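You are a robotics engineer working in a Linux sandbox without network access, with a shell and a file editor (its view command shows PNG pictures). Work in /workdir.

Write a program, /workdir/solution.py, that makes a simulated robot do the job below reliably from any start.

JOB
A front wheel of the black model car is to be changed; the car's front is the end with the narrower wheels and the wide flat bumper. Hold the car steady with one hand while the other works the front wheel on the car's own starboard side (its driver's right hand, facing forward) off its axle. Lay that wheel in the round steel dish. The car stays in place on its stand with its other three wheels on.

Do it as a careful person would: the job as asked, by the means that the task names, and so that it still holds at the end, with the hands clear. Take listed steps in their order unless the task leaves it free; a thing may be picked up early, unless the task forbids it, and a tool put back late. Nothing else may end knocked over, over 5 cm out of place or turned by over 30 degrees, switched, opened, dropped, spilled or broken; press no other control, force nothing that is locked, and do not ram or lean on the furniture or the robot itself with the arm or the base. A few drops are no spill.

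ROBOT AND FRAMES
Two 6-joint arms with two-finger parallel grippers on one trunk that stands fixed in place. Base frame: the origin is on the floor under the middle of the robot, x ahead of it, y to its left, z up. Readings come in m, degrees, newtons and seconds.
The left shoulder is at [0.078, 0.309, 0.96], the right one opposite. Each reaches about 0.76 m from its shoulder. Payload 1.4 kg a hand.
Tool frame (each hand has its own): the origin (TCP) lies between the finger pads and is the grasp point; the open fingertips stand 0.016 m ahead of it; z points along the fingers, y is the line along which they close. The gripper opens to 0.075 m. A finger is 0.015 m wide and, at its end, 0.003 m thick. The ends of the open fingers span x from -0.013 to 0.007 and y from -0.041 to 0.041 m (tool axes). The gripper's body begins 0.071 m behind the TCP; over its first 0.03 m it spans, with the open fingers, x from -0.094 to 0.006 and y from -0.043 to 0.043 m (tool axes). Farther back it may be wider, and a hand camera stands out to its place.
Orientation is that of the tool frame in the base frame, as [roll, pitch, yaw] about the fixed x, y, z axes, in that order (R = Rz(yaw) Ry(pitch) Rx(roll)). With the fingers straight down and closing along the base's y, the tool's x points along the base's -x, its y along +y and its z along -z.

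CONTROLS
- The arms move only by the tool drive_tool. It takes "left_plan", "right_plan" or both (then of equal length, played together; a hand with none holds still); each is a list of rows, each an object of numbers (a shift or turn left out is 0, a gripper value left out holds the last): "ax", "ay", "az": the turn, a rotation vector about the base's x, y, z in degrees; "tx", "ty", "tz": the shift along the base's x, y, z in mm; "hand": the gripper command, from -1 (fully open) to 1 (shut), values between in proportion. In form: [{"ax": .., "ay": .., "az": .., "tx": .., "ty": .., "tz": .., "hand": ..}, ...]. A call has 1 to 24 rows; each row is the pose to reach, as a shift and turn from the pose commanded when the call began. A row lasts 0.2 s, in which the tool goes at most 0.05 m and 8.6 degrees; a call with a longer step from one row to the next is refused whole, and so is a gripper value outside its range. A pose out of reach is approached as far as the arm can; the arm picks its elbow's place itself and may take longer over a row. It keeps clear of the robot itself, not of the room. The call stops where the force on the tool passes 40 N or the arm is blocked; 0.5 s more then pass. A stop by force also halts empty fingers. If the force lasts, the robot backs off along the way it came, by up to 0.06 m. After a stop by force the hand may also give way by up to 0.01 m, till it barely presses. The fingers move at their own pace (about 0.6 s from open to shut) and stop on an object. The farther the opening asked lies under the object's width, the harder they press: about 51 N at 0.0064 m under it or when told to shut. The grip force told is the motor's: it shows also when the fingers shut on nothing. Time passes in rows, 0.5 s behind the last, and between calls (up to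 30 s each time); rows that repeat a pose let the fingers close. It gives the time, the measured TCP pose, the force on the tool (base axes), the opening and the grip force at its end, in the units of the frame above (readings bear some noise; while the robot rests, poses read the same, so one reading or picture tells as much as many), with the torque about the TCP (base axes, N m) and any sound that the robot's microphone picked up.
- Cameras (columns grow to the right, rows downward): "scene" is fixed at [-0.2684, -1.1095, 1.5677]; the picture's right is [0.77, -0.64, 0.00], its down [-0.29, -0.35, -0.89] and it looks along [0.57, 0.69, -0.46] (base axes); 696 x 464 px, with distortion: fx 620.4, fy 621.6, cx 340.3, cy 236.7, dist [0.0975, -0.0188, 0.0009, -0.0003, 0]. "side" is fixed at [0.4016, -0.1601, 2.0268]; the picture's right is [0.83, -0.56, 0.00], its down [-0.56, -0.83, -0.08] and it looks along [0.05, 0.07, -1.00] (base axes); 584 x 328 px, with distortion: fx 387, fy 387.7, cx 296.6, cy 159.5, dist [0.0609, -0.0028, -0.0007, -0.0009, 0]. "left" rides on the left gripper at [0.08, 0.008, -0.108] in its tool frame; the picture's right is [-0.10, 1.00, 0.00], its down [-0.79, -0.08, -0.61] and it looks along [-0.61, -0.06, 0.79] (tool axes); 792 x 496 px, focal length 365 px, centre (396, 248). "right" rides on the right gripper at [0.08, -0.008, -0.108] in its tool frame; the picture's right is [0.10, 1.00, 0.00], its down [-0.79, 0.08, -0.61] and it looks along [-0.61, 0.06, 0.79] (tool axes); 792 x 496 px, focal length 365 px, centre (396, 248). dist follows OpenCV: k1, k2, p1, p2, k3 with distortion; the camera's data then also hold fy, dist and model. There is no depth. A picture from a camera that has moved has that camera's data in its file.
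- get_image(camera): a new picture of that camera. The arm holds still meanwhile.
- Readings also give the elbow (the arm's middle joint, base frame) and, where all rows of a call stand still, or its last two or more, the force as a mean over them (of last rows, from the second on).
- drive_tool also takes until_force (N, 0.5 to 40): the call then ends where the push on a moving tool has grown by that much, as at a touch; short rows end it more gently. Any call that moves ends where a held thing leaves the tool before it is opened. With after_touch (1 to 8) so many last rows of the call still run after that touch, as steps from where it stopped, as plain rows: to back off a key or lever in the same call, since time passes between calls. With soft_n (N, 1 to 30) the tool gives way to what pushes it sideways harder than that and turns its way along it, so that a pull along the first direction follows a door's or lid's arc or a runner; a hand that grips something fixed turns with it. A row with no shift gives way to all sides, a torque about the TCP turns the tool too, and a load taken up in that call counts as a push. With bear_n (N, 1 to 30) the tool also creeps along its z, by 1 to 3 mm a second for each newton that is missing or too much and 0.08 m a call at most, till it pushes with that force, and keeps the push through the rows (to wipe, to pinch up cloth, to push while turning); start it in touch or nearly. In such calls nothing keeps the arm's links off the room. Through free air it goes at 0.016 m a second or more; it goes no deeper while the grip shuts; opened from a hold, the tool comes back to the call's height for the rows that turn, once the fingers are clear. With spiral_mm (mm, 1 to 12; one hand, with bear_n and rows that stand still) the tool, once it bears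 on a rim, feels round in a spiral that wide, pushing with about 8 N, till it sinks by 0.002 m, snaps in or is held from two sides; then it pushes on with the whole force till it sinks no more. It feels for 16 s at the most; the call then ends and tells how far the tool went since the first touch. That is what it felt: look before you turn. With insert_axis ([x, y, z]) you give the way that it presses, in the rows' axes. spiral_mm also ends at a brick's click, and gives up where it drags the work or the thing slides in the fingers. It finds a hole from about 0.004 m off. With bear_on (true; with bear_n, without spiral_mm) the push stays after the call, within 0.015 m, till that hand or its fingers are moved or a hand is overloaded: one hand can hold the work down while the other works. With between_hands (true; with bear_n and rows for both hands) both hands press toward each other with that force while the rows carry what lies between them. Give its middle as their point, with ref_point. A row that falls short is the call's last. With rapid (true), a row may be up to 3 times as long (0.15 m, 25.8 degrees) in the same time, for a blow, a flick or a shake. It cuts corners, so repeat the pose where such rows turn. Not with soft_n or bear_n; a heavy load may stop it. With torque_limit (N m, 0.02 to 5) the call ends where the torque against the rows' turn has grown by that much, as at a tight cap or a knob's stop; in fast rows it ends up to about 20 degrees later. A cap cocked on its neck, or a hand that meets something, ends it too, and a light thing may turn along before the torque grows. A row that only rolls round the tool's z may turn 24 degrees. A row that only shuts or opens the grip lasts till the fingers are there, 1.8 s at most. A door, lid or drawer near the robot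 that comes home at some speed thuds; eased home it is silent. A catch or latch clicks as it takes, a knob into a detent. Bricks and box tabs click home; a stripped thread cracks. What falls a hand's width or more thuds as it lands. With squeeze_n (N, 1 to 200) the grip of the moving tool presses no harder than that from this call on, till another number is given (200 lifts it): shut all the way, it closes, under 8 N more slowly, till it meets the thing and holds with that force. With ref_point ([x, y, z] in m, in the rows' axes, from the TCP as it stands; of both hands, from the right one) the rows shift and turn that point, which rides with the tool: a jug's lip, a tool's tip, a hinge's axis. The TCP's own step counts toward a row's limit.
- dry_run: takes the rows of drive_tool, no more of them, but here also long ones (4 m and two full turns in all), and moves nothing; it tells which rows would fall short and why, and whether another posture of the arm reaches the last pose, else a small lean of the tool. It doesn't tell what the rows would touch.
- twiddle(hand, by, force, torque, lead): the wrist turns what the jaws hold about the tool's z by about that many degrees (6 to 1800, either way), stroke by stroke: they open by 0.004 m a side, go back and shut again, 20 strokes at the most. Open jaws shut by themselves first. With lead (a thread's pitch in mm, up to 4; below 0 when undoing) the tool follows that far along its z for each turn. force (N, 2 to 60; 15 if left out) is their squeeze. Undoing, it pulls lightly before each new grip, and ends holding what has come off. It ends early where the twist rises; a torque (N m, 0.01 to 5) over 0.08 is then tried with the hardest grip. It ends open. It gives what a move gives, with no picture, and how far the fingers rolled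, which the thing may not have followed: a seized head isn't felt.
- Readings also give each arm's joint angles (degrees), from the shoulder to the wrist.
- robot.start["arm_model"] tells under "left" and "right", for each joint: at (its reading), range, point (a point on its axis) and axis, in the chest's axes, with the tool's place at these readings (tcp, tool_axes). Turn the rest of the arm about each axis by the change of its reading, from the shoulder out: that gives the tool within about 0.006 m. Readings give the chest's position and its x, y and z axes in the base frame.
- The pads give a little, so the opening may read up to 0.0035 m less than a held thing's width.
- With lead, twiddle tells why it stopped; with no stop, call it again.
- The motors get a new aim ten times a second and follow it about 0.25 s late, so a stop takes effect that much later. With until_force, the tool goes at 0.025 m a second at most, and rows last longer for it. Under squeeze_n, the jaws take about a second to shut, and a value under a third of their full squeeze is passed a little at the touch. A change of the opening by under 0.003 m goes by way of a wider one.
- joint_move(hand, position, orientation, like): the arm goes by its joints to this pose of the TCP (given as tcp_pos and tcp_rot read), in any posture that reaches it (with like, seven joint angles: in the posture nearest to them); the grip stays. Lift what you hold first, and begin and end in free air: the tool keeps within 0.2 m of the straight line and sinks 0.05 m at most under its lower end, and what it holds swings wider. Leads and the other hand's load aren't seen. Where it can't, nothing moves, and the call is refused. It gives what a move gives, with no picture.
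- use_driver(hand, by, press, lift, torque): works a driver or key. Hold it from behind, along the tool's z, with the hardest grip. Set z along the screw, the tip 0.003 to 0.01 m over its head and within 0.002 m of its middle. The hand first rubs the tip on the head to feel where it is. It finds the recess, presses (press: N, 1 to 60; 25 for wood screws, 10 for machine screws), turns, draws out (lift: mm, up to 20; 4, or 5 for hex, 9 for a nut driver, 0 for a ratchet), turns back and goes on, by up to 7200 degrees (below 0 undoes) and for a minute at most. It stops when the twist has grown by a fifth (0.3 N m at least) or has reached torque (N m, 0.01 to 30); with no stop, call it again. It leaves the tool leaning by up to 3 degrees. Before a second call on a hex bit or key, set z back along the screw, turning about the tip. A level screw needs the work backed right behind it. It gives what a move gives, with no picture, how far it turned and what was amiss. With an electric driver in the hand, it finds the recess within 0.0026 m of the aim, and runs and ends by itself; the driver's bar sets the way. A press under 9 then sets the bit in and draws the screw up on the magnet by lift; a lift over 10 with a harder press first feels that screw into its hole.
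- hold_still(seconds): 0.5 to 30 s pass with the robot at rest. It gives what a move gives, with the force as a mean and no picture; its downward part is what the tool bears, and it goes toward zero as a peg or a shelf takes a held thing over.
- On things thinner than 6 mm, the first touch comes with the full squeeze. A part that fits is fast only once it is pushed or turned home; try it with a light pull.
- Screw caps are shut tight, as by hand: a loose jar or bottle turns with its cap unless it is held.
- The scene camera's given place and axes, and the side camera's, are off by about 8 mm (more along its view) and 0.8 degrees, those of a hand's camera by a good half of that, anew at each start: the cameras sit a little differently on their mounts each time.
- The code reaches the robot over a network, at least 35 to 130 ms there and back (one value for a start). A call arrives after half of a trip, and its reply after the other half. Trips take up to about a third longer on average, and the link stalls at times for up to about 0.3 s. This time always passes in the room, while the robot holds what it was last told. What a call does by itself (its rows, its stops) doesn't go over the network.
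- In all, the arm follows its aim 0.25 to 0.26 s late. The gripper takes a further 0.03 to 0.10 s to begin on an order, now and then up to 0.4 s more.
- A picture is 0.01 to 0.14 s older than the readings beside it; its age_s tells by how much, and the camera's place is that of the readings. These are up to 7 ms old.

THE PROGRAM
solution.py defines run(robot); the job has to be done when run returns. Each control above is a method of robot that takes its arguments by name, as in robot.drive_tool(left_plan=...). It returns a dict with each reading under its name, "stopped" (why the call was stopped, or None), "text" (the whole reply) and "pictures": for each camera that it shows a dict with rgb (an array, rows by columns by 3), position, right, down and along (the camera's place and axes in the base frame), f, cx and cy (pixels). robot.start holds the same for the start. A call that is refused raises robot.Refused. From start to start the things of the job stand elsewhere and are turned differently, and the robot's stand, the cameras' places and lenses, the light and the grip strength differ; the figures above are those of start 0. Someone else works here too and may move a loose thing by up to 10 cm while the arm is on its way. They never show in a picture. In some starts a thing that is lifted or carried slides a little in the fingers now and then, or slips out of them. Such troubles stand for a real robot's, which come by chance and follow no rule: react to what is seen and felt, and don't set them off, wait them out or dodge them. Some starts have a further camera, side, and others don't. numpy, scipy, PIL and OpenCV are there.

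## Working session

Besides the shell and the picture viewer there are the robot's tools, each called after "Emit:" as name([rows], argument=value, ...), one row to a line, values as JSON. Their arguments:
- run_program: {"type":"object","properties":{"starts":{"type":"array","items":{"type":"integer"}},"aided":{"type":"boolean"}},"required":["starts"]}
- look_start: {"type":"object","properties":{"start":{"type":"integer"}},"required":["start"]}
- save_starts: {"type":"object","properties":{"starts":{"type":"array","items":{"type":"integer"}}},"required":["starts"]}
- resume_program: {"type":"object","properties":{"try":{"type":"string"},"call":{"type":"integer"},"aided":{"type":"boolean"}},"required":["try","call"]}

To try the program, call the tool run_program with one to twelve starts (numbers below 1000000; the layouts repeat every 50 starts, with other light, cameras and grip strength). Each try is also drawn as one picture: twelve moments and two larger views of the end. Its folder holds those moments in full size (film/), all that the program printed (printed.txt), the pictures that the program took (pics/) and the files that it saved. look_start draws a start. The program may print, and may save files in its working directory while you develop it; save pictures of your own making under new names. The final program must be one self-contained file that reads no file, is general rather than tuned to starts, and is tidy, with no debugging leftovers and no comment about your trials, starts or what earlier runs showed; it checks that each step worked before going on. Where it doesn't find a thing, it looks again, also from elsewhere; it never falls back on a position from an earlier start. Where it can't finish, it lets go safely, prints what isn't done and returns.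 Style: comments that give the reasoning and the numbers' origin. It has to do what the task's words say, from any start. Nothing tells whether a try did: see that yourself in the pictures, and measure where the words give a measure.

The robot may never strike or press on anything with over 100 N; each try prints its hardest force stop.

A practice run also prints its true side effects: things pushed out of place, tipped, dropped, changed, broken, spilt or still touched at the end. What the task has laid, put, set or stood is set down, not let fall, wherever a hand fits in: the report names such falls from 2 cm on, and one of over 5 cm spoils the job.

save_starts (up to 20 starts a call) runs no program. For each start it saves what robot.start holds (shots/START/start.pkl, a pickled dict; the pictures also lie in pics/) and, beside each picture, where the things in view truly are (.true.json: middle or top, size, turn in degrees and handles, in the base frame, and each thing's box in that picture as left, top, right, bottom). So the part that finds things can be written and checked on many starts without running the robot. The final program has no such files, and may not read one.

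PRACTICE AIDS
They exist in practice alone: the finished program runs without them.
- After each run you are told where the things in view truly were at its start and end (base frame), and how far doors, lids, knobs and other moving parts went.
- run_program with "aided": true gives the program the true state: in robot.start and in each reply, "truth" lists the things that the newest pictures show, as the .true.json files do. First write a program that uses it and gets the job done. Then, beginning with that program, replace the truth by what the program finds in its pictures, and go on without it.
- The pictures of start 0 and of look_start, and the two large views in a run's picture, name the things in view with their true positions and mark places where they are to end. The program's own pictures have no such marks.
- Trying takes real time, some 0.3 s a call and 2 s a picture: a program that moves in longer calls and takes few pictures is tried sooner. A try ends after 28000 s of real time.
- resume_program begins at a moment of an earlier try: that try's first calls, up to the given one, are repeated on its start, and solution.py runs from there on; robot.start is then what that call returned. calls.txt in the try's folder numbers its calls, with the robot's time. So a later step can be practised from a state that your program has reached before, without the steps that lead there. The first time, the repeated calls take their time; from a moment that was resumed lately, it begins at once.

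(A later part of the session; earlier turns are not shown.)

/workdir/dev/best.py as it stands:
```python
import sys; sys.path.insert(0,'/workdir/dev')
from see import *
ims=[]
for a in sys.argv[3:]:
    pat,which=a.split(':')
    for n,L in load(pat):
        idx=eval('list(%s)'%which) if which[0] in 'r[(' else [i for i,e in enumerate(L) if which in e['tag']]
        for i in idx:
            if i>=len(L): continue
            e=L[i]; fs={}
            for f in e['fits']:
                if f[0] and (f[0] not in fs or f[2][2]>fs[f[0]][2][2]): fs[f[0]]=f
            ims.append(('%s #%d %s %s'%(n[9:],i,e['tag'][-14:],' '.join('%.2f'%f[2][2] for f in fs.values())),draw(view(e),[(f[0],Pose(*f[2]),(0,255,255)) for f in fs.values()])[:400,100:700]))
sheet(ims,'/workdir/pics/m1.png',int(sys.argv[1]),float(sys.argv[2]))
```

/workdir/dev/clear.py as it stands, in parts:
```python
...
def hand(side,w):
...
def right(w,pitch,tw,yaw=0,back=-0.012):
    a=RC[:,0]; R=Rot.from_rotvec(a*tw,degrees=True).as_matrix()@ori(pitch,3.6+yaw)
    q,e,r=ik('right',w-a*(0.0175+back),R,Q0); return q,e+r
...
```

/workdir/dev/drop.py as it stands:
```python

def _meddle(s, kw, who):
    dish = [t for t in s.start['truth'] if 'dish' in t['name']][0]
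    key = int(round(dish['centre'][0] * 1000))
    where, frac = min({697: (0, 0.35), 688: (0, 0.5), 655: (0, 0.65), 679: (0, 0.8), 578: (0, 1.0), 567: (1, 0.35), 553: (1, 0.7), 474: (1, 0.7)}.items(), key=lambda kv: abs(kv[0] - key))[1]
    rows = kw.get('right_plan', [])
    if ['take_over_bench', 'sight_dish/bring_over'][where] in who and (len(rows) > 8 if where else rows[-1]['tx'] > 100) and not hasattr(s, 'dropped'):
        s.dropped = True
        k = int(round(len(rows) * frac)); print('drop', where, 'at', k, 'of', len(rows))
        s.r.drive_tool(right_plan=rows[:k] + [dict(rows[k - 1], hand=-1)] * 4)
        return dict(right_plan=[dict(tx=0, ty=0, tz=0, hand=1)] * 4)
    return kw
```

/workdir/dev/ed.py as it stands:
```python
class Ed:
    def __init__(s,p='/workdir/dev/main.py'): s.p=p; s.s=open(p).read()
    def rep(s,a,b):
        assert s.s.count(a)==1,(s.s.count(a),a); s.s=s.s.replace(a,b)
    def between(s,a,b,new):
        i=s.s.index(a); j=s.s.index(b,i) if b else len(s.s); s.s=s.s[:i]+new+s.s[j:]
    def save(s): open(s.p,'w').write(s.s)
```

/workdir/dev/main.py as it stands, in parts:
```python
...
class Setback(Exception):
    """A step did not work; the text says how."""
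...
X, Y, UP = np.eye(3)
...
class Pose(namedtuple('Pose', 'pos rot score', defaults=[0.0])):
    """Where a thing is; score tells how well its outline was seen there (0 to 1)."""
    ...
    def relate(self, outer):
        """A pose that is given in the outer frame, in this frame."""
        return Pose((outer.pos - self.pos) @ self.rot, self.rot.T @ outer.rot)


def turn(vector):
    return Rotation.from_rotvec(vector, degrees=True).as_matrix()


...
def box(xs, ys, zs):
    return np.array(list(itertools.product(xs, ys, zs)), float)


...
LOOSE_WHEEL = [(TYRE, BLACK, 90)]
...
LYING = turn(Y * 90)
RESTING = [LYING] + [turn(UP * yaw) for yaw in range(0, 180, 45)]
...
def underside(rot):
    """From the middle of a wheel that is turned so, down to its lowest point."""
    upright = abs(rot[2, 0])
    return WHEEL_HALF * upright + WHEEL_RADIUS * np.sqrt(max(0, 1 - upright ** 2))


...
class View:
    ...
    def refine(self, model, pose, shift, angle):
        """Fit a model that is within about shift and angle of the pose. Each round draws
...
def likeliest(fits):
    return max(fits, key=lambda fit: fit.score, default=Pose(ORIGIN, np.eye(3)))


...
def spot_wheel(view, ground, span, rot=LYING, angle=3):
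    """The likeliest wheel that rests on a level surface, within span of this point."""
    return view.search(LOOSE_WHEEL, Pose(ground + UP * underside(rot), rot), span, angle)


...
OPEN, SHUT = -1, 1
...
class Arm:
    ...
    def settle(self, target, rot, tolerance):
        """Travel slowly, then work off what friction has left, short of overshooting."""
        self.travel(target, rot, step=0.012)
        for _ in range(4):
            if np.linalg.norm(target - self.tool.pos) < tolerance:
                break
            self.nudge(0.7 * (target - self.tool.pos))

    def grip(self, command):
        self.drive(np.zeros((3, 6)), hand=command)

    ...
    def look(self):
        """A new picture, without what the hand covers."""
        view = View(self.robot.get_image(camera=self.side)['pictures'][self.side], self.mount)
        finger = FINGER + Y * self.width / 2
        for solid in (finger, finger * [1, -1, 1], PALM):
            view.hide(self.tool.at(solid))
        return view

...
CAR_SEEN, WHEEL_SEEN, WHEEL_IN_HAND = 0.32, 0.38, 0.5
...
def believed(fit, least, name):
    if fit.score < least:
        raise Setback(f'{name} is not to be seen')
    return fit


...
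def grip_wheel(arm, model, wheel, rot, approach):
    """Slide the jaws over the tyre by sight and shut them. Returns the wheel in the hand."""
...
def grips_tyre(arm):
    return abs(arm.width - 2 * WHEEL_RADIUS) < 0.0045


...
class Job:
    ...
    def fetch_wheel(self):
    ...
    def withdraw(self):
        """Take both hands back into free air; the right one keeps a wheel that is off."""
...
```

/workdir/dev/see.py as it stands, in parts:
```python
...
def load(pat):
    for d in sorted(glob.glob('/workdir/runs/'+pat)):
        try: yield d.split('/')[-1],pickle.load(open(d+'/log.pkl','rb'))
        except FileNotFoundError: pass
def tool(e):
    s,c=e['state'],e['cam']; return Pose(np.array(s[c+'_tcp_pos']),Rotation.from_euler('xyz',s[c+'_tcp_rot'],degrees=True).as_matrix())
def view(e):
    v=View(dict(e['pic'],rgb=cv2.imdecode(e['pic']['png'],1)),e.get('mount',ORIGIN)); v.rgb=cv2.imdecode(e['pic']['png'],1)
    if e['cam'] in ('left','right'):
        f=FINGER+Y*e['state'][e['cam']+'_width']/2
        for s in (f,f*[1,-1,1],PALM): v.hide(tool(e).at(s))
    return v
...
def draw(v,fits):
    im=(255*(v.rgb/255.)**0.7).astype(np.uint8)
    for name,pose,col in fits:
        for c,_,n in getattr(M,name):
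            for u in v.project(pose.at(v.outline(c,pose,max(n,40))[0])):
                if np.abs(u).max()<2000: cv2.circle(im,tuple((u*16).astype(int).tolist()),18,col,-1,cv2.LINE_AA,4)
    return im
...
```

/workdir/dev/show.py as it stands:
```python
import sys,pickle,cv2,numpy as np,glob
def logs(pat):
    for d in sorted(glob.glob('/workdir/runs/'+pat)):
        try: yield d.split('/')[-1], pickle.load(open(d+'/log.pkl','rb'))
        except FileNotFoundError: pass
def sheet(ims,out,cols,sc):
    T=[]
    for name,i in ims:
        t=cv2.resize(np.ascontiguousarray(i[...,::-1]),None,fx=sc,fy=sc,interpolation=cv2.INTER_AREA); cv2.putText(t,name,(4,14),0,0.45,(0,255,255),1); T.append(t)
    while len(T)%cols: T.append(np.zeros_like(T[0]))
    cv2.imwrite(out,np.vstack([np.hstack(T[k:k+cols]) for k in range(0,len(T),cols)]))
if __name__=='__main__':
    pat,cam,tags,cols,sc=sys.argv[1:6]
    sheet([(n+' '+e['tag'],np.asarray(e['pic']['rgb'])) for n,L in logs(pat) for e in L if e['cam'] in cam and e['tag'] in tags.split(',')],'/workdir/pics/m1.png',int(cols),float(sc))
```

View /workdir/pics/m1.png

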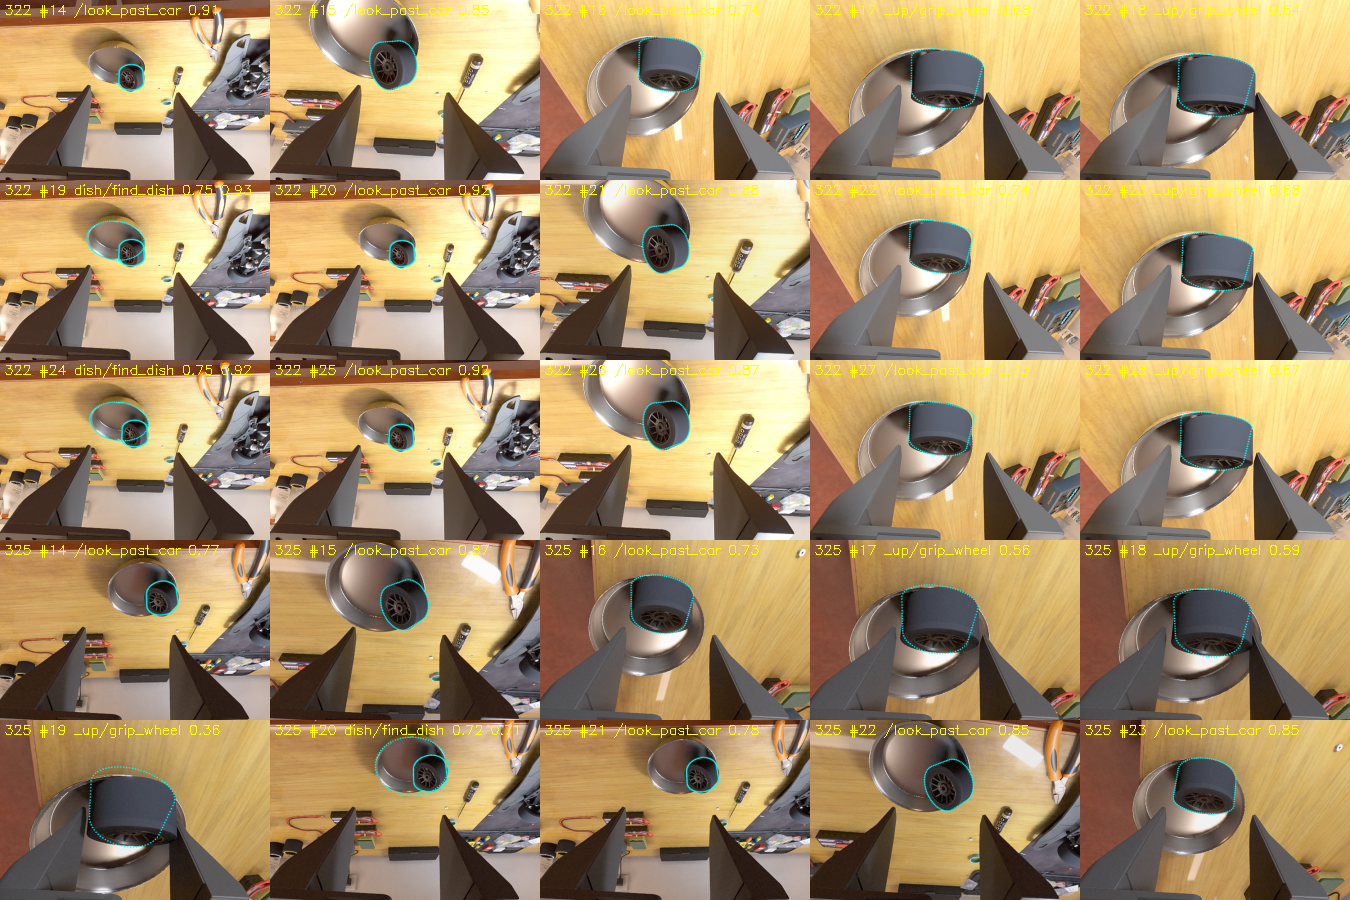

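```bash
cd /workdir && python - <<'E'
import sys; sys.path.insert(0,'dev')
from ed import Ed
e=Ed()
e.rep('''RESTING = [LYING] + [turn(UP * yaw) for yaw in range(0, 180, 45)]
''','''STANDING = [turn(UP * yaw) for yaw in range(0, 180, 45)]
LEANING = [turn(UP * yaw) @ turn(Y * 45) for yaw in range(0, 360, 60)]
''')
e.rep('''        # It may also lean on something, so the fits are free to tilt.
        wheel = likeliest(spot_wheel(view, ground, (0.06, 0.06, 0.015), way, 15) for way in RESTING)
''','''        wheel = likeliest(spot_wheel(view, ground, (0.06, 0.06, 0.02), way, 15)
                          for way in [LYING] + STANDING + LEANING)
        wheel = view.refine(LOOSE_WHEEL, wheel, 0.005, 10)
''')
e.between('def grip_wheel','def grips_tyre','''def grip_wheel(arm, model, wheel, rot, approach):
    """Slide the jaws over the tyre by sight and shut them. Returns the wheel in the hand."""
    first_seen = wheel.pos
    # 32 mm short of the hold, the fingertips are just short of the tyre.
    for back in (0.032, 0.016, 0):
        offset = rot @ HOLD + approach * back
        for _ in range(3):
            arm.settle(wheel.pos - offset, rot, 0.0015)
            found = believed(arm.look().refine(model, wheel, 0.004, 2), WHEEL_SEEN, 'the wheel')
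            wheel = wheel._replace(pos=found.pos)
            if (wheel.pos - first_seen) @ approach > 0.012:
                raise Setback('a finger pushes the wheel ahead of it')
            miss = np.abs((wheel.pos - offset - arm.tool.pos) @ rot)
            if np.all(miss < (0.003, 0.0018, 0.004)):
                break
        if np.any(miss > (0.008, 0.004, 0.008)):
            raise Setback('the jaws cannot be lined up with the wheel')
    arm.grip(SHUT)
    if not grips_tyre(arm):
        raise Setback('the jaws did not close on the tyre')
    return arm.tool.relate(wheel)


''')
e.rep('''PALM = box((-0.09, 0.004), (-0.06, 0.06), (-0.061, -0.09))
''','''PALM = box((-0.09, 0.004), (-0.06, 0.06), (-0.061, -0.09))
# The middle of a held wheel. The pads widen toward -x, so there the tyre is 13 mm from their
# edge. They overlap it by 25 mm: a firm hold, but too little to wedge between open jaws.
HOLD = np.array([-0.008, 0, 0.008])
''')
e.rep('''            self.fetch_wheel()
            self.withdraw()
        lay_in_dish''','''            self.fetch_wheel()
            self.withdraw()
        if self.right.held is None:
            raise Setback('the wheel slipped out of the jaws')
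        lay_in_dish''')
e.save()
E
cat > dev/t_pick2.py <<'E'
import sys,time; sys.path.insert(0,'/workdir/dev')
from see import *
ims=[]
for pat in sys.argv[1:]:
    for n,L in load(pat):
        for i,e in enumerate(L):
            if e['tag'] in ('pick_up','pick_up/look_past_car') and e['fits']:
                v=view(e); g=Pose(*e['fits'][0][1]); ground=g.pos-UP*underside(g.rot); t=time.time()
                w=likeliest(spot_wheel(v,ground,(0.06,0.06,0.02),way,15) for way in [LYING]+STANDING+LEANING)
                w2=v.refine(LOOSE_WHEEL,w,0.005,10)
                ims.append(('%s #%d %.2f>%.2f>%.2f'%(n[9:],i,max(f[2][2] for f in e['fits']),w.score,w2.score),draw(v,[('LOOSE_WHEEL',w2,(0,255,255))])[:400,100:700]))
                print(ims[-1][0],'%.1fs'%(time.time()-t))
sheet(ims,'/workdir/pics/m1.png',6,0.42)
E
python dev/t_pick2.py '044_start32[25]' '042_start325' '042_start313' | tr '\n' ';'
```

```text
322 #15 0.85>0.85>0.86 4.2s;322 #16 0.74>0.83>0.83 4.1s;322 #21 0.88>0.88>0.88 3.7s;322 #22 0.74>0.82>0.82 3.9s;322 #26 0.87>0.88>0.88 3.9s;322 #27 0.73>0.81>0.80 4.3s;322 #32 0.88>0.88>0.88 4.0s;322 #33 0.74>0.81>0.81 4.0s;325 #15 0.87>0.87>0.87 4.0s;325 #16 0.73>0.88>0.88 4.1s;325 #22 0.85>0.86>0.86 4.7s;325 #23 0.85>0.89>0.89 3.9s;325 #16 0.63>0.72>0.72 4.7s;325 #17 0.62>0.63>0.64 4.5s;325 #22 0.52>0.61>0.62 4.3s;325 #23 0.53>0.60>0.61 3.8s;325 #42 0.54>0.57>0.57 3.8s;325 #43 0.58>0.58>0.58 3.7s;313 #26 0.61>0.65>0.65 3.8s;313 #27 0.48>0.59>0.61 4.1s;
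```

View /workdir/pics/m1.png

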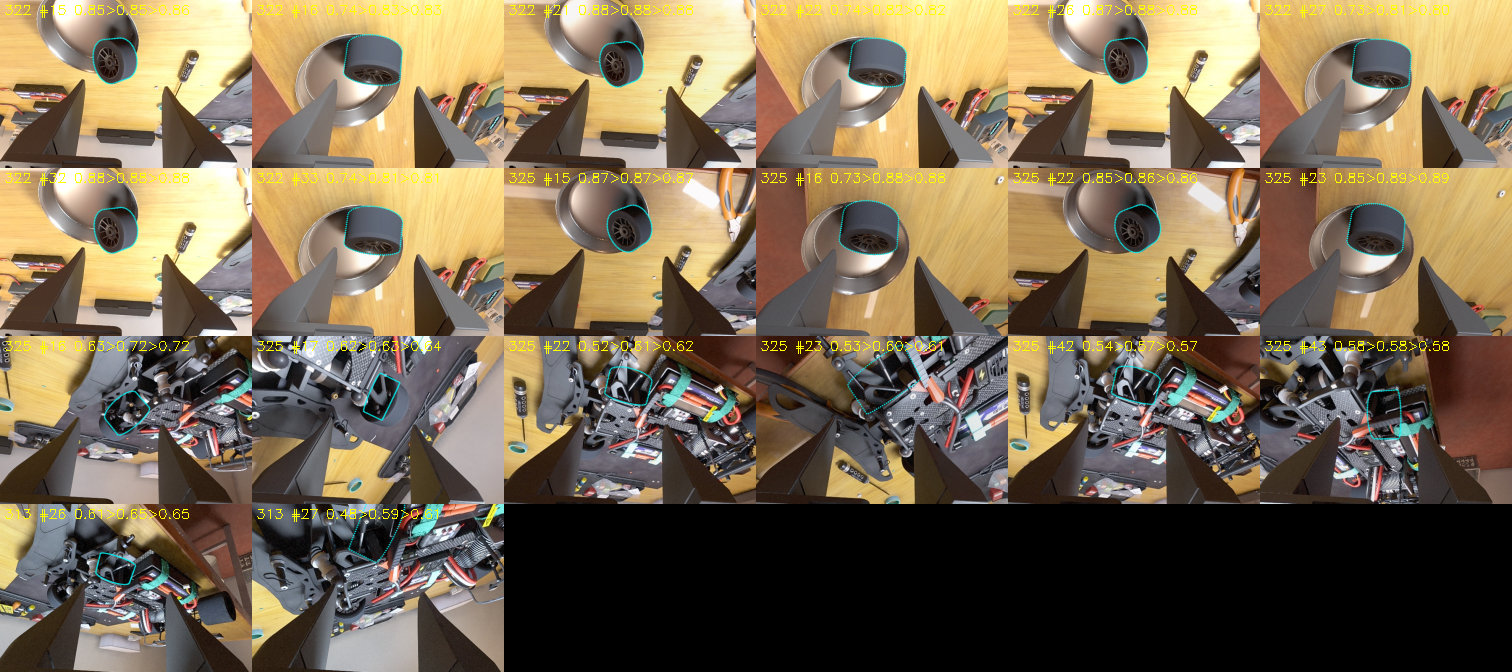

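```bash
cd /workdir && python - <<'E'
import sys; sys.path.insert(0,'dev')
from ed import Ed
e=Ed()
e.rep('''        wheel = view.refine(LOOSE_WHEEL, wheel, 0.005, 10)
''','')
e.rep("LOOSE_WHEEL_NEAR = 0.58, 0.5, 0.62","LOOSE_WHEEL_NEAR = 0.58, 0.5, 0.7")
e.save()
E
cat dev/main.py dev/harness.py dev/drop.py > solution.py
```

```text
(no output)
```

Emit:
run_program(starts=[313,317,341,347,319,322], aided=true)

```text
start 313: the program ran to its end; ended at 231 s after 160 calls; force stops 0; side effects: wheel front right on the floor; picture: runs/045_start313/film.png
truly, at the start (base frame, m): model car middle [0.584, 0.119, 0.936], turned -90.0 degrees; right front axle middle [0.472, 0.003, 0.896], turned to -0.0 degrees (shut 0.0, open 360.0); steel parts dish middle [0.697, -0.356, 0.871], turned 75.0 degrees; pack A connector middle [0.493, 0.134, 0.907], turned to -0.0 degrees (shut 0.0, open 40.0); right rear battery strap middle [0.493, 0.183, 0.896], turned -90.0 degrees; right battery plug middle [0.494, 0.11, 0.907], turned 3.0 degrees; rear wheel middle [0.462, 0.294, 0.901], turned -86.0 degrees; battery pack middle [0.488, 0.148, 0.9], turned -87.0 degrees; right front battery strap middle [0.499, 0.09, 0.895], turned -90.0 degrees; black battery lead middle [0.5, 0.079, 0.909]; pinion gear middle [0.523, 0.218, 0.91], turned to -0.0 degrees (shut 0.0, open 360.0); front wheel middle [0.478, 0.003, 0.896], turned -86.0 degrees; spur gear middle [0.518, 0.251, 0.906], turned to 0.0 degrees (shut 0.0, open 360.0); pliers middle [0.496, -0.127, 0.857], turned -153.0 degrees; right steering knuckle middle [0.484, 0.003, 0.896], turned to 0.0 degrees (shut -14.0, open 14.0); pliers handle middle [0.489, -0.158, 0.858], turned to 0.0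 degrees (shut 0.0, open 32.0)
truly, at the end (base frame, m): model car middle [0.586, 0.119, 0.936], turned -89.0 degrees; right front axle middle [0.475, 0.001, 0.896], turned to 0.1 degrees (shut 0.0, open 360.0); steel parts dish middle [0.697, -0.356, 0.871], turned 75.0 degrees; pack A connector middle [0.495, 0.133, 0.907], turned to -0.0 degrees (shut 0.0, open 40.0); right rear battery strap middle [0.494, 0.181, 0.896], turned -89.0 degrees; right battery plug middle [0.496, 0.108, 0.907], turned 4.0 degrees; right rear axle middle [0.459, 0.292, 0.901], turned to 0.1 degrees (shut 0.0, open 360.0); rear wheel middle [0.462, 0.292, 0.901], turned -86.0 degrees; red battery lead middle [0.497, 0.077, 0.908]; battery pack middle [0.49, 0.146, 0.9], turned -86.0 degrees; black battery lead middle [0.503, 0.077, 0.909]; right front battery strap middle [0.501, 0.088, 0.895], turned -89.0 degrees; pinion gear middle [0.524, 0.217, 0.91], turned to 0.8 degrees (shut 0.0, open 360.0); spur gear middle [0.518, 0.25, 0.906], turned to -0.3 degrees (shut 0.0, open 360.0); right steering knuckle middle [0.487, 0.002, 0.896], turned to -0.1 degrees (shut -14.0, open 14.0); cooling fan middle [0.574, 0.135, 0.916], turned to -0.0 degrees (shut 0.0, open 360.0)
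truly, parts that move: right front axle turns from 0 (shut) to 360 (open) degrees: -0 at the start, -0 to 0.4 on the way, 0.1 at the end; pack A connector turns from 0 (shut) to 40 (open) degrees: -0 at the start, -0 to -0 on the way, -0 at the end; pinion gear turns from 0 (shut) to 360 (open) degrees: -0 at the start, -0 to 0.8 on the way, 0.8 at the end; spur gear turns from 0 (shut) to 360 (open) degrees: 0 at the start, -0.3 to 0 on the way, -0.3 at the end; right steering knuckle turns from -14 (shut) to 14 (open) degrees: 0 at the start, -0.1 to 0 on the way, -0.1 at the end; pliers handle turns from 0 (shut) to 32 (open) degrees: 0 at the start, 0 to 0 on the way, 0 at the end; car power switch slides from 0 (shut) to 4 (open) mm: 0 at the start, 0 to 0 on the way, 0 at the end; cooling fan turns from 0 (shut) to 360 (open) degrees: 0 at the start, 0 to 0 on the way, -0 at the end
drop 0 at 3 of 9
!! 60.7 right take_over_bench/travel [] None thud
Setback: the wheel slipped out of the jaws.
Setback: the wheel is not to be seen.
Setback: the wheel is not to be seen.
Setback: the wheel is not to be seen.
Setback: the wheel is not to be seen.
Not done: the wheel is not in the dish.

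start 317: the program ran to its end; ended at 324 s after 186 calls; force stops 0; side effects: none; picture: runs/045_start317/film.png
truly, at the start (base frame, m): model car middle [0.584, 0.069, 0.936], turned -90.0 degrees; right front axle middle [0.472, -0.047, 0.896], turned to -0.0 degrees (shut 0.0, open 360.0); steel parts dish middle [0.688, -0.385, 0.871], turned -72.0 degrees; right rear axle middle [0.458, 0.244, 0.901], turned to -0.0 degrees (shut 0.0, open 360.0); rear wheel middle [0.462, 0.244, 0.901], turned -86.0 degrees; right rear battery strap middle [0.493, 0.133, 0.896], turned -90.0 degrees; pack A connector middle [0.493, 0.084, 0.907], turned to -0.0 degrees (shut 0.0, open 40.0); battery pack middle [0.488, 0.098, 0.9], turned -86.0 degrees; right battery plug middle [0.494, 0.06, 0.907], turned 4.0 degrees; pinion gear middle [0.523, 0.168, 0.91], turned to -0.0 degrees (shut 0.0, open 360.0); spur gear middle [0.518, 0.201, 0.906], turned to 0.0 degrees (shut 0.0, open 360.0); right front battery strap middle [0.499, 0.04, 0.895], turned -90.0 degrees; front wheel middle [0.478, -0.047, 0.896], turned -86.0 degrees; right steering knuckle middle [0.484, -0.047, 0.896], turned to 0.0 degrees (shut -14.0, open 14.0); pliers middle [0.496, -0.177, 0.857], turned -153.0 degrees; body clip middle [0.531, -0.096, 0.914], turned -65.0 degrees
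truly, at the end (base frame, m): model car middle [0.586, 0.069, 0.936], turned -89.0 degrees; right front axle middle [0.475, -0.049, 0.896], turned to 0.3 degrees (shut 0.0, open 360.0); steel parts dish middle [0.688, -0.385, 0.871], turned -72.0 degrees; right rear axle middle [0.458, 0.242, 0.901], turned to 0.3 degrees (shut 0.0, open 360.0); rear wheel middle [0.462, 0.242, 0.901], turned -86.0 degrees; spur gear middle [0.518, 0.2, 0.906], turned to -0.5 degrees (shut 0.0, open 360.0); right rear battery strap middle [0.494, 0.131, 0.896], turned -89.0 degrees; pinion gear middle [0.524, 0.167, 0.91], turned to 1.6 degrees (shut 0.0, open 360.0); pack A connector middle [0.494, 0.083, 0.907], turned to -0.0 degrees (shut 0.0, open 40.0); battery pack middle [0.489, 0.097, 0.9], turned -86.0 degrees; right battery plug middle [0.496, 0.058, 0.907], turned 4.0 degrees; red battery lead middle [0.496, 0.027, 0.908]; right front battery strap middle [0.5, 0.039, 0.895], turned -89.0 degrees; black battery lead middle [0.502, 0.028, 0.909]; cooling fan middle [0.573, 0.085, 0.916], turned to 0.0 degrees (shut 0.0, open 360.0); pliers handle middle [0.489, -0.208, 0.858], turned to 0.0 degrees (shut 0.0, open 32.0)
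truly, parts that move: right front axle turns from 0 (shut) to 360 (open) degrees: -0 at the start, -0 to 0.4 on the way, 0.3 at the end; right rear axle turns from 0 (shut) to 360 (open) degrees: -0 at the start, -0 to 0.3 on the way, 0.3 at the end; pack A connector turns from 0 (shut) to 40 (open) degrees: -0 at the start, -0 to -0 on the way, -0 at the end; pinion gear turns from 0 (shut) to 360 (open) degrees: -0 at the start, -0 to 1.6 on the way, 1.6 at the end; spur gear turns from 0 (shut) to 360 (open) degrees: 0 at the start, -0.5 to 0 on the way, -0.5 at the end; right steering knuckle turns from -14 (shut) to 14 (open) degrees: 0 at the start, -0.2 to 0 on the way, -0.2 at the end; right body post turns from -90 (shut) to 90 (open) degrees: -0 at the start, -0 to -0 on the way, 0 at the end; pliers handle turns from 0 (shut) to 32 (open) degrees: 0 at the start, 0 to 0 on the way, 0 at the end
drop 0 at 4 of 8
Setback: the wheel slipped out of the jaws.
Setback: the wheel is not to be seen.
Setback: the wheel is not to be seen.
Setback: the wheel is not to be seen.
Setback: the wheel is not to be seen.
Not done: the wheel is not in the dish.

start 341: the program ran to its end; ended at 233 s after 194 calls; force stops 0; side effects: none; picture: runs/045_start341/film.png
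truly, at the start (base frame, m): model car middle [0.634, 0.019, 0.936], turned -90.0 degrees; right front axle middle [0.522, -0.098, 0.896], turned to -0.0 degrees (shut 0.0, open 360.0); steel parts dish middle [0.655, -0.466, 0.871], turned 108.0 degrees; right rear axle middle [0.508, 0.194, 0.901], turned to -0.0 degrees (shut 0.0, open 360.0); rear wheel middle [0.512, 0.194, 0.901], turned -86.0 degrees; front wheel middle [0.528, -0.097, 0.896], turned -86.0 degrees; right rear battery strap middle [0.543, 0.083, 0.896], turned -90.0 degrees; right steering knuckle middle [0.534, -0.097, 0.896], turned to 0.0 degrees (shut -14.0, open 14.0); pack A connector middle [0.543, 0.034, 0.907], turned to -0.0 degrees (shut 0.0, open 40.0); battery pack middle [0.538, 0.048, 0.9], turned -87.0 degrees; spur gear middle [0.568, 0.151, 0.906], turned to 0.0 degrees (shut 0.0, open 360.0); pliers middle [0.546, -0.227, 0.857], turned -153.0 degrees; right battery plug middle [0.544, 0.01, 0.907], turned 3.0 degrees; pinion gear middle [0.573, 0.118, 0.91], turned to -0.0 degrees (shut 0.0, open 360.0); body clip middle [0.581, -0.146, 0.914], turned -65.0 degrees; red battery lead middle [0.544, -0.021, 0.908]
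truly, at the end (base frame, m): model car middle [0.626, 0.031, 0.936], turned -69.0 degrees; right front axle middle [0.563, -0.118, 0.896], turned to 0.5 degrees (shut 0.0, open 360.0); steel parts dish middle [0.655, -0.466, 0.871], turned 108.0 degrees; rear wheel middle [0.45, 0.15, 0.901], turned -65.0 degrees; spur gear middle [0.517, 0.131, 0.906], turned to -1.0 degrees (shut 0.0, open 360.0); pinion gear middle [0.534, 0.102, 0.91], turned to 2.9 degrees (shut 0.0, open 360.0); right rear battery strap middle [0.518, 0.058, 0.896], turned -69.0 degrees; pack A connector middle [0.535, 0.013, 0.907], turned to -0.0 degrees (shut 0.0, open 40.0); battery pack middle [0.526, 0.024, 0.9], turned -65.0 degrees; right battery plug middle [0.546, -0.01, 0.907], turned 25.0 degrees; pliers handle middle [0.538, -0.259, 0.858], turned to 0.2 degrees (shut 0.0, open 32.0); pliers middle [0.545, -0.228, 0.857], turned -152.0 degrees; cooling fan middle [0.609, 0.042, 0.916], turned to 0.0 degrees (shut 0.0, open 360.0); right front battery strap middle [0.557, -0.027, 0.895], turned -69.0 degrees; red battery lead middle [0.557, -0.039, 0.907]; black battery lead middle [0.563, -0.037, 0.909]
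truly, parts that move: right front axle turns from 0 (shut) to 360 (open) degrees: -0 at the start, -0 to 0.5 on the way, 0.5 at the end; right rear axle turns from 0 (shut) to 360 (open) degrees: -0 at the start, -0 to -0 on the way, -0 at the end; right steering knuckle turns from -14 (shut) to 14 (open) degrees: 0 at the start, 0 to 0.2 on the way, 0.1 at the end; pack A connector turns from 0 (shut) to 40 (open) degrees: -0 at the start, -0 to -0 on the way, -0 at the end; spur gear turns from 0 (shut) to 360 (open) degrees: 0 at the start, -1 to 0 on the way, -1 at the end; pinion gear turns from 0 (shut) to 360 (open) degrees: -0 at the start, -0 to 2.9 on the way, 2.9 at the end; pliers handle turns from 0 (shut) to 32 (open) degrees: 0 at the start, 0 to 0.2 on the way, 0.2 at the end; right body post turns from -90 (shut) to 90 (open) degrees: -0 at the start, -0 to -0 on the way, 0 at the end
drop 0 at 5 of 7
Setback: the wheel slipped out of the jaws.
Setback: a finger pushes the wheel ahead of it.
Setback: a finger pushes the wheel ahead of it.
!! 184.2 right pick_up/grip_wheel/settle/nudge [] stopped in row 2 (right hand): the arm was blocked (hand on something outside); the commanded pose is now the measured one None
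Setback: the right arm was stopped: stopped in row 2 (right hand): the arm was blocked (hand on something outside); the commanded pose is now the measured one.
!! 227.0 right pick_up/grip_wheel/settle/nudge [] stopped in row 2 (right hand): the arm was blocked (hand on something outside); the commanded pose is now the measured one None
Setback: the right arm was stopped: stopped in row 2 (right hand): the arm was blocked (hand on something outside); the commanded pose is now the measured one.
Not done: the wheel is not in the dish.

start 347: the program ran to its end; ended at 140 s after 109 calls; force stops 0; side effects: none; picture: runs/045_start347/film.png
truly, at the start (base frame, m): model car middle [0.634, 0.069, 0.936], turned -90.0 degrees; right front axle middle [0.522, -0.048, 0.896], turned to -0.0 degrees (shut 0.0, open 360.0); steel parts dish middle [0.679, -0.482, 0.871], turned -85.0 degrees; rear wheel middle [0.512, 0.244, 0.901], turned -86.0 degrees; right rear battery strap middle [0.543, 0.133, 0.896], turned -90.0 degrees; pack A connector middle [0.543, 0.084, 0.907], turned to -0.0 degrees (shut 0.0, open 40.0); right battery plug middle [0.544, 0.06, 0.907], turned 3.0 degrees; battery pack middle [0.538, 0.098, 0.9], turned -87.0 degrees; red battery lead middle [0.544, 0.029, 0.908]; right front battery strap middle [0.549, 0.04, 0.895], turned -90.0 degrees; pinion gear middle [0.573, 0.168, 0.91], turned to -0.0 degrees (shut 0.0, open 360.0); black battery lead middle [0.55, 0.029, 0.909]; spur gear middle [0.568, 0.201, 0.906], turned to 0.0 degrees (shut 0.0, open 360.0); front wheel middle [0.528, -0.047, 0.896], turned -86.0 degrees; right steering knuckle middle [0.534, -0.047, 0.896], turned to 0.0 degrees (shut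 -14.0, open 14.0); pliers middle [0.546, -0.177, 0.857], turned -153.0 degrees
truly, at the end (base frame, m): model car middle [0.636, 0.068, 0.936], turned -89.0 degrees; right front axle middle [0.525, -0.049, 0.896], turned to 0.1 degrees (shut 0.0, open 360.0); steel parts dish middle [0.681, -0.489, 0.871], turned -80.0 degrees; rear wheel middle [0.512, 0.242, 0.901], turned -86.0 degrees; right rear battery strap middle [0.544, 0.131, 0.896], turned -89.0 degrees; pack A connector middle [0.544, 0.083, 0.907], turned to -0.0 degrees (shut 0.0, open 40.0); right battery plug middle [0.546, 0.058, 0.907], turned 4.0 degrees; pinion gear middle [0.574, 0.167, 0.91], turned to 0.4 degrees (shut 0.0, open 360.0); spur gear middle [0.568, 0.2, 0.906], turned to -0.1 degrees (shut 0.0, open 360.0); battery pack middle [0.539, 0.096, 0.9], turned -86.0 degrees; red battery lead middle [0.546, 0.027, 0.908]; right front battery strap middle [0.551, 0.038, 0.895], turned -89.0 degrees; black battery lead middle [0.552, 0.027, 0.909]; car power switch middle [0.592, 0.035, 0.915], slid to 0.0 (shut 0.0, open 0.004); cooling fan middle [0.623, 0.085, 0.916], turned to 0.0 degrees (shut 0.0, open 360.0); right steering knuckle middle [0.536, -0.049, 0.896], turned to -0.2 degrees (shut -14.0, open 14.0)
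truly, parts that move: right front axle turns from 0 (shut) to 360 (open) degrees: -0 at the start, -0 to 0.1 on the way, 0.1 at the end; pack A connector turns from 0 (shut) to 40 (open) degrees: -0 at the start, -0 to -0 on the way, -0 at the end; pinion gear turns from 0 (shut) to 360 (open) degrees: -0 at the start, -0 to 0.4 on the way, 0.4 at the end; spur gear turns from 0 (shut) to 360 (open) degrees: 0 at the start, -0.1 to 0 on the way, -0.1 at the end; right steering knuckle turns from -14 (shut) to 14 (open) degrees: 0 at the start, -0.2 to 0 on the way, -0.2 at the end; pliers handle turns from 0 (shut) to 32 (open) degrees: 0 at the start, 0 to 0 on the way, -0 at the end; right body post turns from -90 (shut) to 90 (open) degrees: -0 at the start, -0 to -0 on the way, -0 at the end; right rear axle turns from 0 (shut) to 360 (open) degrees: -0 at the start, -0 to -0 on the way, -0 at the end
drop 0 at 6 of 7
Setback: the wheel slipped out of the jaws.
The starboard front wheel is off the car and lies in the dish.

start 319: the program ran to its end; ended at 320 s after 262 calls; force stops 0; side effects: none; picture: runs/045_start319/film.png
truly, at the start (base frame, m): model car middle [0.584, 0.069, 0.936], turned -90.0 degrees; steel parts dish middle [0.578, -0.362, 0.871], turned 90.0 degrees; rear wheel middle [0.462, 0.244, 0.901], turned -86.0 degrees; right rear battery strap middle [0.493, 0.133, 0.896], turned -90.0 degrees; pack A connector middle [0.493, 0.084, 0.907], turned to -0.0 degrees (shut 0.0, open 40.0); front wheel middle [0.478, -0.047, 0.896], turned -86.0 degrees; right battery plug middle [0.494, 0.06, 0.907], turned 3.0 degrees; battery pack middle [0.488, 0.098, 0.9], turned -87.0 degrees; pliers middle [0.496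, -0.177, 0.857], turned -153.0 degrees; pinion gear middle [0.523, 0.168, 0.91], turned to -0.0 degrees (shut 0.0, open 360.0); spur gear middle [0.518, 0.201, 0.906], turned to 0.0 degrees (shut 0.0, open 360.0); right front battery strap middle [0.499, 0.04, 0.895], turned -90.0 degrees; body clip middle [0.531, -0.096, 0.914], turned -65.0 degrees; pliers handle middle [0.489, -0.208, 0.858], turned to 0.0 degrees (shut 0.0, open 32.0); right body post middle [0.535, -0.095, 0.909], turned to -0.0 degrees (shut -90.0, open 90.0); cooling fan middle [0.572, 0.086, 0.916], turned to 0.0 degrees (shut 0.0, open 360.0)
truly, at the end (base frame, m): model car middle [0.61, 0.097, 0.936], turned -68.0 degrees; right front axle middle [0.55, -0.055, 0.896], turned to -22.1 degrees (shut 0.0, open 360.0); steel parts dish middle [0.578, -0.362, 0.871], turned 90.0 degrees; rear wheel middle [0.431, 0.214, 0.901], turned -65.0 degrees; spur gear middle [0.499, 0.195, 0.906], turned to 44.2 degrees (shut 0.0, open 360.0); pinion gear middle [0.516, 0.166, 0.911], turned to -127.8 degrees (shut 0.0, open 360.0); right rear battery strap middle [0.501, 0.122, 0.896], turned -68.0 degrees; pack A connector middle [0.519, 0.077, 0.907], turned to -0.0 degrees (shut 0.0, open 40.0); battery pack middle [0.51, 0.088, 0.9], turned -65.0 degrees; right battery plug middle [0.53, 0.055, 0.907], turned 25.0 degrees; right front battery strap middle [0.541, 0.038, 0.895], turned -68.0 degrees; red battery lead middle [0.541, 0.026, 0.908]; black battery lead middle [0.547, 0.029, 0.909]; cooling fan middle [0.592, 0.108, 0.916], turned to -0.0 degrees (shut 0.0, open 360.0); car power switch middle [0.58, 0.051, 0.915], slid to 0.0 (shut 0.0, open 0.004); pliers handle middle [0.489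, -0.208, 0.858], turned to 0.0 degrees (shut 0.0, open 32.0)
truly, parts that move: pack A connector turns from 0 (shut) to 40 (open) degrees: -0 at the start, -0 to -0 on the way, -0 at the end; pinion gear turns from 0 (shut) to 360 (open) degrees: -0 at the start, -127.8 to -0 on the way, -127.8 at the end; spur gear turns from 0 (shut) to 360 (open) degrees: 0 at the start, 0 to 44.2 on the way, 44.2 at the end; pliers handle turns from 0 (shut) to 32 (open) degrees: 0 at the start, 0 to 0 on the way, 0 at the end; right body post turns from -90 (shut) to 90 (open) degrees: -0 at the start, -0 to -0 on the way, -0 at the end; cooling fan turns from 0 (shut) to 360 (open) degrees: 0 at the start, 0 to 0 on the way, -0 at the end; right front axle turns from 0 (shut) to 360 (open) degrees: -0 at the start, -22.1 to -0 on the way, -22.1 at the end; right rear axle turns from 0 (shut) to 360 (open) degrees: -0 at the start, -20.9 to -0 on the way, -20.9 at the end
Setback: the wheel is not to be seen.
Setback: the jaws did not close on the tyre.
Setback: the wheel is not to be seen.
Setback: a finger pushes the wheel ahead of it.
Setback: a finger pushes the wheel ahead of it.
Not done: the wheel is still on the car.

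start 322: the program ran to its end; ended at 126 s after 89 calls; force stops 0; side effects: none; picture: runs/045_start322/film.png
truly, at the start (base frame, m): model car middle [0.584, 0.019, 0.936], turned -90.0 degrees; right front axle middle [0.472, -0.097, 0.896], turned to -0.0 degrees (shut 0.0, open 360.0); steel parts dish middle [0.553, -0.465, 0.871], turned -29.0 degrees; front wheel middle [0.478, -0.097, 0.896], turned -86.0 degrees; right steering knuckle middle [0.484, -0.097, 0.896], turned to 0.0 degrees (shut -14.0, open 14.0); right rear axle middle [0.458, 0.194, 0.901], turned to -0.0 degrees (shut 0.0, open 360.0); rear wheel middle [0.462, 0.194, 0.901], turned -86.0 degrees; pliers middle [0.496, -0.227, 0.857], turned -153.0 degrees; body clip middle [0.531, -0.146, 0.914], turned -65.0 degrees; right rear battery strap middle [0.493, 0.083, 0.896], turned -90.0 degrees; pack A connector middle [0.493, 0.034, 0.907], turned to -0.0 degrees (shut 0.0, open 40.0); pliers handle middle [0.489, -0.258, 0.858], turned to 0.0 degrees (shut 0.0, open 32.0); right body post middle [0.535, -0.145, 0.909], turned to -0.0 degrees (shut -90.0, open 90.0); red battery lead middle [0.494, -0.021, 0.908]; battery pack middle [0.488, 0.048, 0.9], turned -87.0 degrees; right battery plug middle [0.494, 0.01, 0.907], turned 3.0 degrees
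truly, at the end (base frame, m): model car middle [0.586, 0.019, 0.936], turned -90.0 degrees; right front axle middle [0.474, -0.099, 0.896], turned to -0.1 degrees (shut 0.0, open 360.0); steel parts dish middle [0.553, -0.465, 0.871], turned -30.0 degrees; rear wheel middle [0.462, 0.192, 0.901], turned -86.0 degrees; spur gear middle [0.518, 0.15, 0.906], turned to 0.1 degrees (shut 0.0, open 360.0); right rear battery strap middle [0.494, 0.081, 0.896], turned -90.0 degrees; pinion gear middle [0.524, 0.117, 0.91], turned to -0.3 degrees (shut 0.0, open 360.0); pack A connector middle [0.494, 0.033, 0.907], turned to -0.0 degrees (shut 0.0, open 40.0); battery pack middle [0.489, 0.047, 0.9], turned -86.0 degrees; right battery plug middle [0.496, 0.008, 0.907], turned 4.0 degrees; red battery lead middle [0.496, -0.023, 0.907]; right front battery strap middle [0.5, -0.012, 0.895], turned -90.0 degrees; black battery lead middle [0.502, -0.022, 0.909]; front wheel middle [0.552, -0.465, 0.881], turned -168.0 degrees; pliers handle middle [0.489, -0.258, 0.858], turned to 0.0 degrees (shut 0.0, open 32.0); car power switch middle [0.541, -0.014, 0.915], slid to 0.0 (shut 0.0, open 0.004)
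truly, parts that move: right front axle turns from 0 (shut) to 360 (open) degrees: -0 at the start, -0.1 to -0 on the way, -0.1 at the end; right steering knuckle turns from -14 (shut) to 14 (open) degrees: 0 at the start, 0 to 0.1 on the way, -0 at the end; right rear axle turns from 0 (shut) to 360 (open) degrees: -0 at the start, -0 to -0 on the way, -0 at the end; pack A connector turns from 0 (shut) to 40 (open) degrees: -0 at the start, -0 to -0 on the way, -0 at the end; pliers handle turns from 0 (shut) to 32 (open) degrees: 0 at the start, 0 to 0 on the way, 0 at the end; right body post turns from -90 (shut) to 90 (open) degrees: -0 at the start, -0 to -0 on the way, 0 at the end; spur gear turns from 0 (shut) to 360 (open) degrees: 0 at the start, 0 to 0.1 on the way, 0.1 at the end; pinion gear turns from 0 (shut) to 360 (open) degrees: -0 at the start, -0.3 to -0 on the way, -0.3 at the end
drop 1 at 11 of 16
Setback: the wheel slipped out of the jaws.
The starboard front wheel is off the car and lies in the dish.
```

```bash
cd /workdir && cp dev/main_v41.py solution.py; sed -n 16,62p runs/045_start319/notes.txt | cut -c1-175; python dev/best.py 4 0.55 '045_start319:range(5,13)' '044_start319:range(9,13)'
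```

```text
24.7 r face_wheel/travel d[-3, -1, -136] -> [0.3719, -0.0478, 0.8996] F[-0.2, -1.7, 5.0] w0.0751 q[51, 14, 0, 156, -64, 130, 45] 
    #5 face_wheel WHEEL [ 0.4835 -0.0447  0.8998] 0.78 d[22.  1.  1.] r[-0.1 -0.8  3.1]
27.2 r face_wheel/settle/travel d[52, 1, 0] -> [0.4201, -0.0482, 0.8983] F[-2.9, -2.1, 2.0] w0.0751 q[43, 19, 0, 148, -64, 123, 43] 
27.9 r face_wheel/settle/nudge d[2, 1, 1] -> [0.422, -0.0479, 0.8978] F[-2.7, -0.7, 0.6] w0.0751 q[43, 19, 0, 148, -64, 122, 42] 
    #6 face_wheel WHEEL [ 0.486  -0.0485  0.9009] 0.73 d[ 2. -4.  1.] r[-0.   0.1  2.3]
29.8 l touch_deck/grip d[0, 0, 0] -> [0.3301, 0.1601, 1.1097] F[-0.1, -0.6, 0.6] w0.0000 q[29, -2, 0, 77, 78, 98, 16] 
32.5 l touch_deck/travel d[179, -151, -60] -> [0.5104, 0.0136, 1.0545] F[-9.8, 7.2, -7.5] w0.0000 q[36, 39, 0, 41, 63, 92, -36] 
    #7 touch_deck NOSE [ 0.4835 -0.0613  0.9054] 0.60 d[-8. -4. -4.] r[-3.6 -2.1  4.1]
34.6 l touch_deck/travel d[20, -27, -73] -> [0.5281, -0.0137, 0.9847] F[-1.1, 1.8, 1.2] w0.0000 q[37, 45, 0, 47, 53, 92, -35] 
    #8 touch_deck NOSE [ 0.483  -0.0621  0.9022] 0.66 d[-1. -1. -3.] r[-4.1 -1.9  3.3]
37.2 l touch_deck/travel d[15, -9, -38] -> [0.5443, -0.0255, 0.9505] F[-1.0, 1.3, 1.8] w0.0000 q[37, 49, 0, 47, 47, 92, -35] 
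38.9 l touch_deck/travel d[-2, 3, -21] -> [0.544, -0.0233, 0.9352] F[-5.6, 4.2, 1.2] w0.0000 q[37, 48, 0, 52, 43, 92, -35] 
40.3 l touch_deck/press_deck/press d[-17, 10, -34] -> [0.543, -0.0242, 0.9331] F[-5.0, 3.1, 7.1] w0.0000 q[37, 48, 0, 52, 43, 92, -35] 
41.3 r grip_wheel/settle/travel d[22, 1, -2] -> [0.443, -0.0468, 0.8977] F[-3.2, -1.9, -0.5] w0.0751 q[40, 22, 0, 144, -63, 120, 41] 
42.1 r grip_wheel/settle/nudge d[1, 0, -1] -> [0.4438, -0.0472, 0.8943] F[-2.4, -0.9, 1.5] w0.0751 q[40, 22, 0, 144, -63, 120, 42] 
42.9 r grip_wheel/settle/nudge d[0, 0, 1] -> [0.4443, -0.047, 0.8944] F[-2.2, -0.3, -0.4] w0.0751 q[40, 22, 0, 144, -63, 119, 42] 
43.6 r grip_wheel/settle/nudge d[0, 0, 1] -> [0.4442, -0.0473, 0.8939] F[-0.9, 0.2, -1.9] w0.0751 q[40, 22, 0, 144, -62, 119, 42] 
44.4 r grip_wheel/settle/nudge d[0, 0, 2] -> [0.4441, -0.0474, 0.8927] F[-0.5, -0.8, -2.1] w0.0751 q[40, 22, 0, 144, -62, 119, 42] 
    #9 grip_wheel WHEEL [ 0.4837 -0.0485  0.901 ] 0.64 d[-2. -0.  0.] r[-0.3 -0.5  1.9]
45.4 r grip_wheel/settle/travel d[-2, 0, 4] -> [0.4441, -0.0462, 0.8951] F[0.6, 0.4, -2.0] w0.0751 q[40, 22, 0, 144, -62, 120, 42] 
46.2 r grip_wheel/settle/nudge d[-2, -1, 1] -> [0.4441, -0.0458, 0.8991] F[2.7, 1.7, -2.9] w0.0751 q[40, 22, 0, 144, -62, 120, 42] 
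47.0 r grip_wheel/settle/nudge d[-2, -1, -2] -> [0.4416, -0.0469, 0.8967] F[1.6, 0.9, -2.1] w0.0751 q[41, 22, 0, 144, -62, 120, 42] 
    #10 grip_wheel WHEEL [ 0.4824 -0.0467  0.9013] 0.67 d[-1.  2.  0.] r[ 0.9 -0.2  3.5]
48.2 r grip_wheel/settle/travel d[15, 2, 0] -> [0.4514, -0.0468, 0.8949] F[-4.5, -1.1, 0.7] w0.0751 q[40, 23, 0, 142, -61, 119, 41] 
49.0 r grip_wheel/settle/nudge d[4, 2, 1] -> [0.4539, -0.047, 0.8949] F[-5.2, -2.9, 1.0] w0.0751 q[39, 23, 0, 142, -60, 119, 41] 
49.8 r grip_wheel/settle/nudge d[2, 2, 1] -> [0.4549, -0.047, 0.8944] F[-9.7, -5.0, 3.0] w0.0751 q[39, 23, 0, 141, -60, 119, 41] 
50.6 r grip_wheel/settle/nudge d[1, 2, 1] -> [0.4561, -0.0465, 0.8942] F[-8.6, -5.2, 2.0] w0.0751 q[39, 23, 0, 141, -59, 119, 41] 
51.3 r grip_wheel/settle/nudge d[0, 1, 2] -> [0.4565, -0.0461, 0.8942] F[-6.9, -4.4, 0.3] w0.0751 q[40, 23, 0, 140, -58, 119, 41] 
    #11 grip_wheel WHEEL [ 0.4861 -0.0479  0.9003] 0.49 d[ 4. -1. -1.] r[ 0.1 -1.7  3.8]
52.6 r grip_wheel/settle/travel d[20, 1, 1] -> [0.4747, -0.0489, 0.8938] F[-8.9, -3.2, 6.0] w0.0751 q[38, 25, 0, 138, -59, 118, 40] 
53.4 r grip_wheel/settle/nudge d[1, 3, 1] -> [0.4756, -0.0484, 0.8938] F[-10.8, -5.5, 3.0] w0.0751 q[38, 25, 0, 137, -59, 118, 40] 
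54.1 r grip_wheel/settle/nudge d[0, 2, 1] -> [0.4769, -0.0473, 0.8934] F[-11.0, -7.0, 3.5] w0.0751 q[38, 26, 0, 137, -58, 118, 40] 
54.9 r grip_wheel/settle/nudge d[0, 2, 1] -> [0.4769, -0.0461, 0.8934] F[-6.6, -4.8, 1.8] w0.0751 q[38, 26, 0, 136, -57, 119, 40] 
55.7 r grip_wheel/settle/nudge d[0, 1, 1] -> [0.477, -0.0459, 0.8933] F[-7.4, -5.1, 1.5] w0.0751 q[38, 26, 0, 136, -57, 119, 40] 
    #12 grip_wheel WHEEL [ 0.4951 -0.0425  0.896 ] 0.38 d[ 9.  5. -4.] r[-0.7  0.4  1. ]
57.1 r withdraw/grip d[0, 0, 0] -> [0.477, -0.0458, 0.8932] F[-7.7, -4.7, 0.0] w0.0751 q[38, 26, 0, 136, -57, 119, 40] 
58.6 r withdraw/back_out/travel d[-63, -2, 7] -> [0.4201, -0.032, 0.9128] F[4.2, 1.8, -3.2] w0.0751 q[44, 18, 0, 147, -64, 121, 42] 
60.7 r withdraw/back_out/travel d[-51, -18, 116] -> [0.3703, -0.0515, 1.0272] F[2.1, -0.5, -0.5] w0.0751 q[50, -15, 0, 143, -23, 129, 44] 
62.1 l withdraw/back_out d[17, -10, 34] -> [0.5573, -0.0225, 0.9352] F[1.0, 0.7, 0.4] w0.0000 q[36, 49, 0, 52, 40, 94, -36] 
63.6 l withdraw/back_out/travel d[-29, 9, 69] -> [0.5173, -0.0137, 0.9844] F[7.2, -5.6, 1.8] w0.0000 q[37, 47, 0, 41, 59, 91, -35] 
65.4 l withdraw/back_out/travel d[-7, 27, 90] -> [0.5079, 0.0094, 1.0689] F[-2.7, 1.6, -3.2] w0.0000 q[36, 38, 0, 40, 63, 91, -36] 
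68.1 l withdraw/stand_by/travel d[-178, 151, 41] -> [0.3311, 0.1614, 1.1181] F[4.4, -3.9, 5.1] w0.0000 q[30, -1, 0, 74, 80, 98, 15] 
71.0 l calibrate/grip d[0, 0, 0] -> [0.3306, 0.1614, 1.1172] F[0.1, 0.2, -0.7] w0.0748 q[30, -1, 0, 74, 80, 99, 15] 
73.0 l calibrate/stand_by/travel d[-1, 39, -7] -> [0.3282, 0.2029, 1.1119] F[1.1, -2.1, 3.8] w0.0748 q[34, -33, 0, 116, 40, 120, 19] 
74.3 r calibrate/grip d[0, 0, 0] -> [0.3698, -0.0506, 1.0282] F[2.0, -0.2, -1.5] w0.0751 q[50, -15, 0, 143, -23, 129, 44] 
76.4 r calibrate/stand_by/travel d[-40, -149, 82] -> [0.3285, -0.1979, 1.1121] F[0.0, -1.2, -4.2] w0.0751 q[36, -33, 0, 116, 40, 121, 19] 
78.6 l find_car/stand_by/travel d[2, -42, -2] -> [0.3295, 0.1582, 1.1088] F[-4.1, 2.2, -6.6] w0.0748 q[30, -2, 0, 77, 78, 98, 16] 
```

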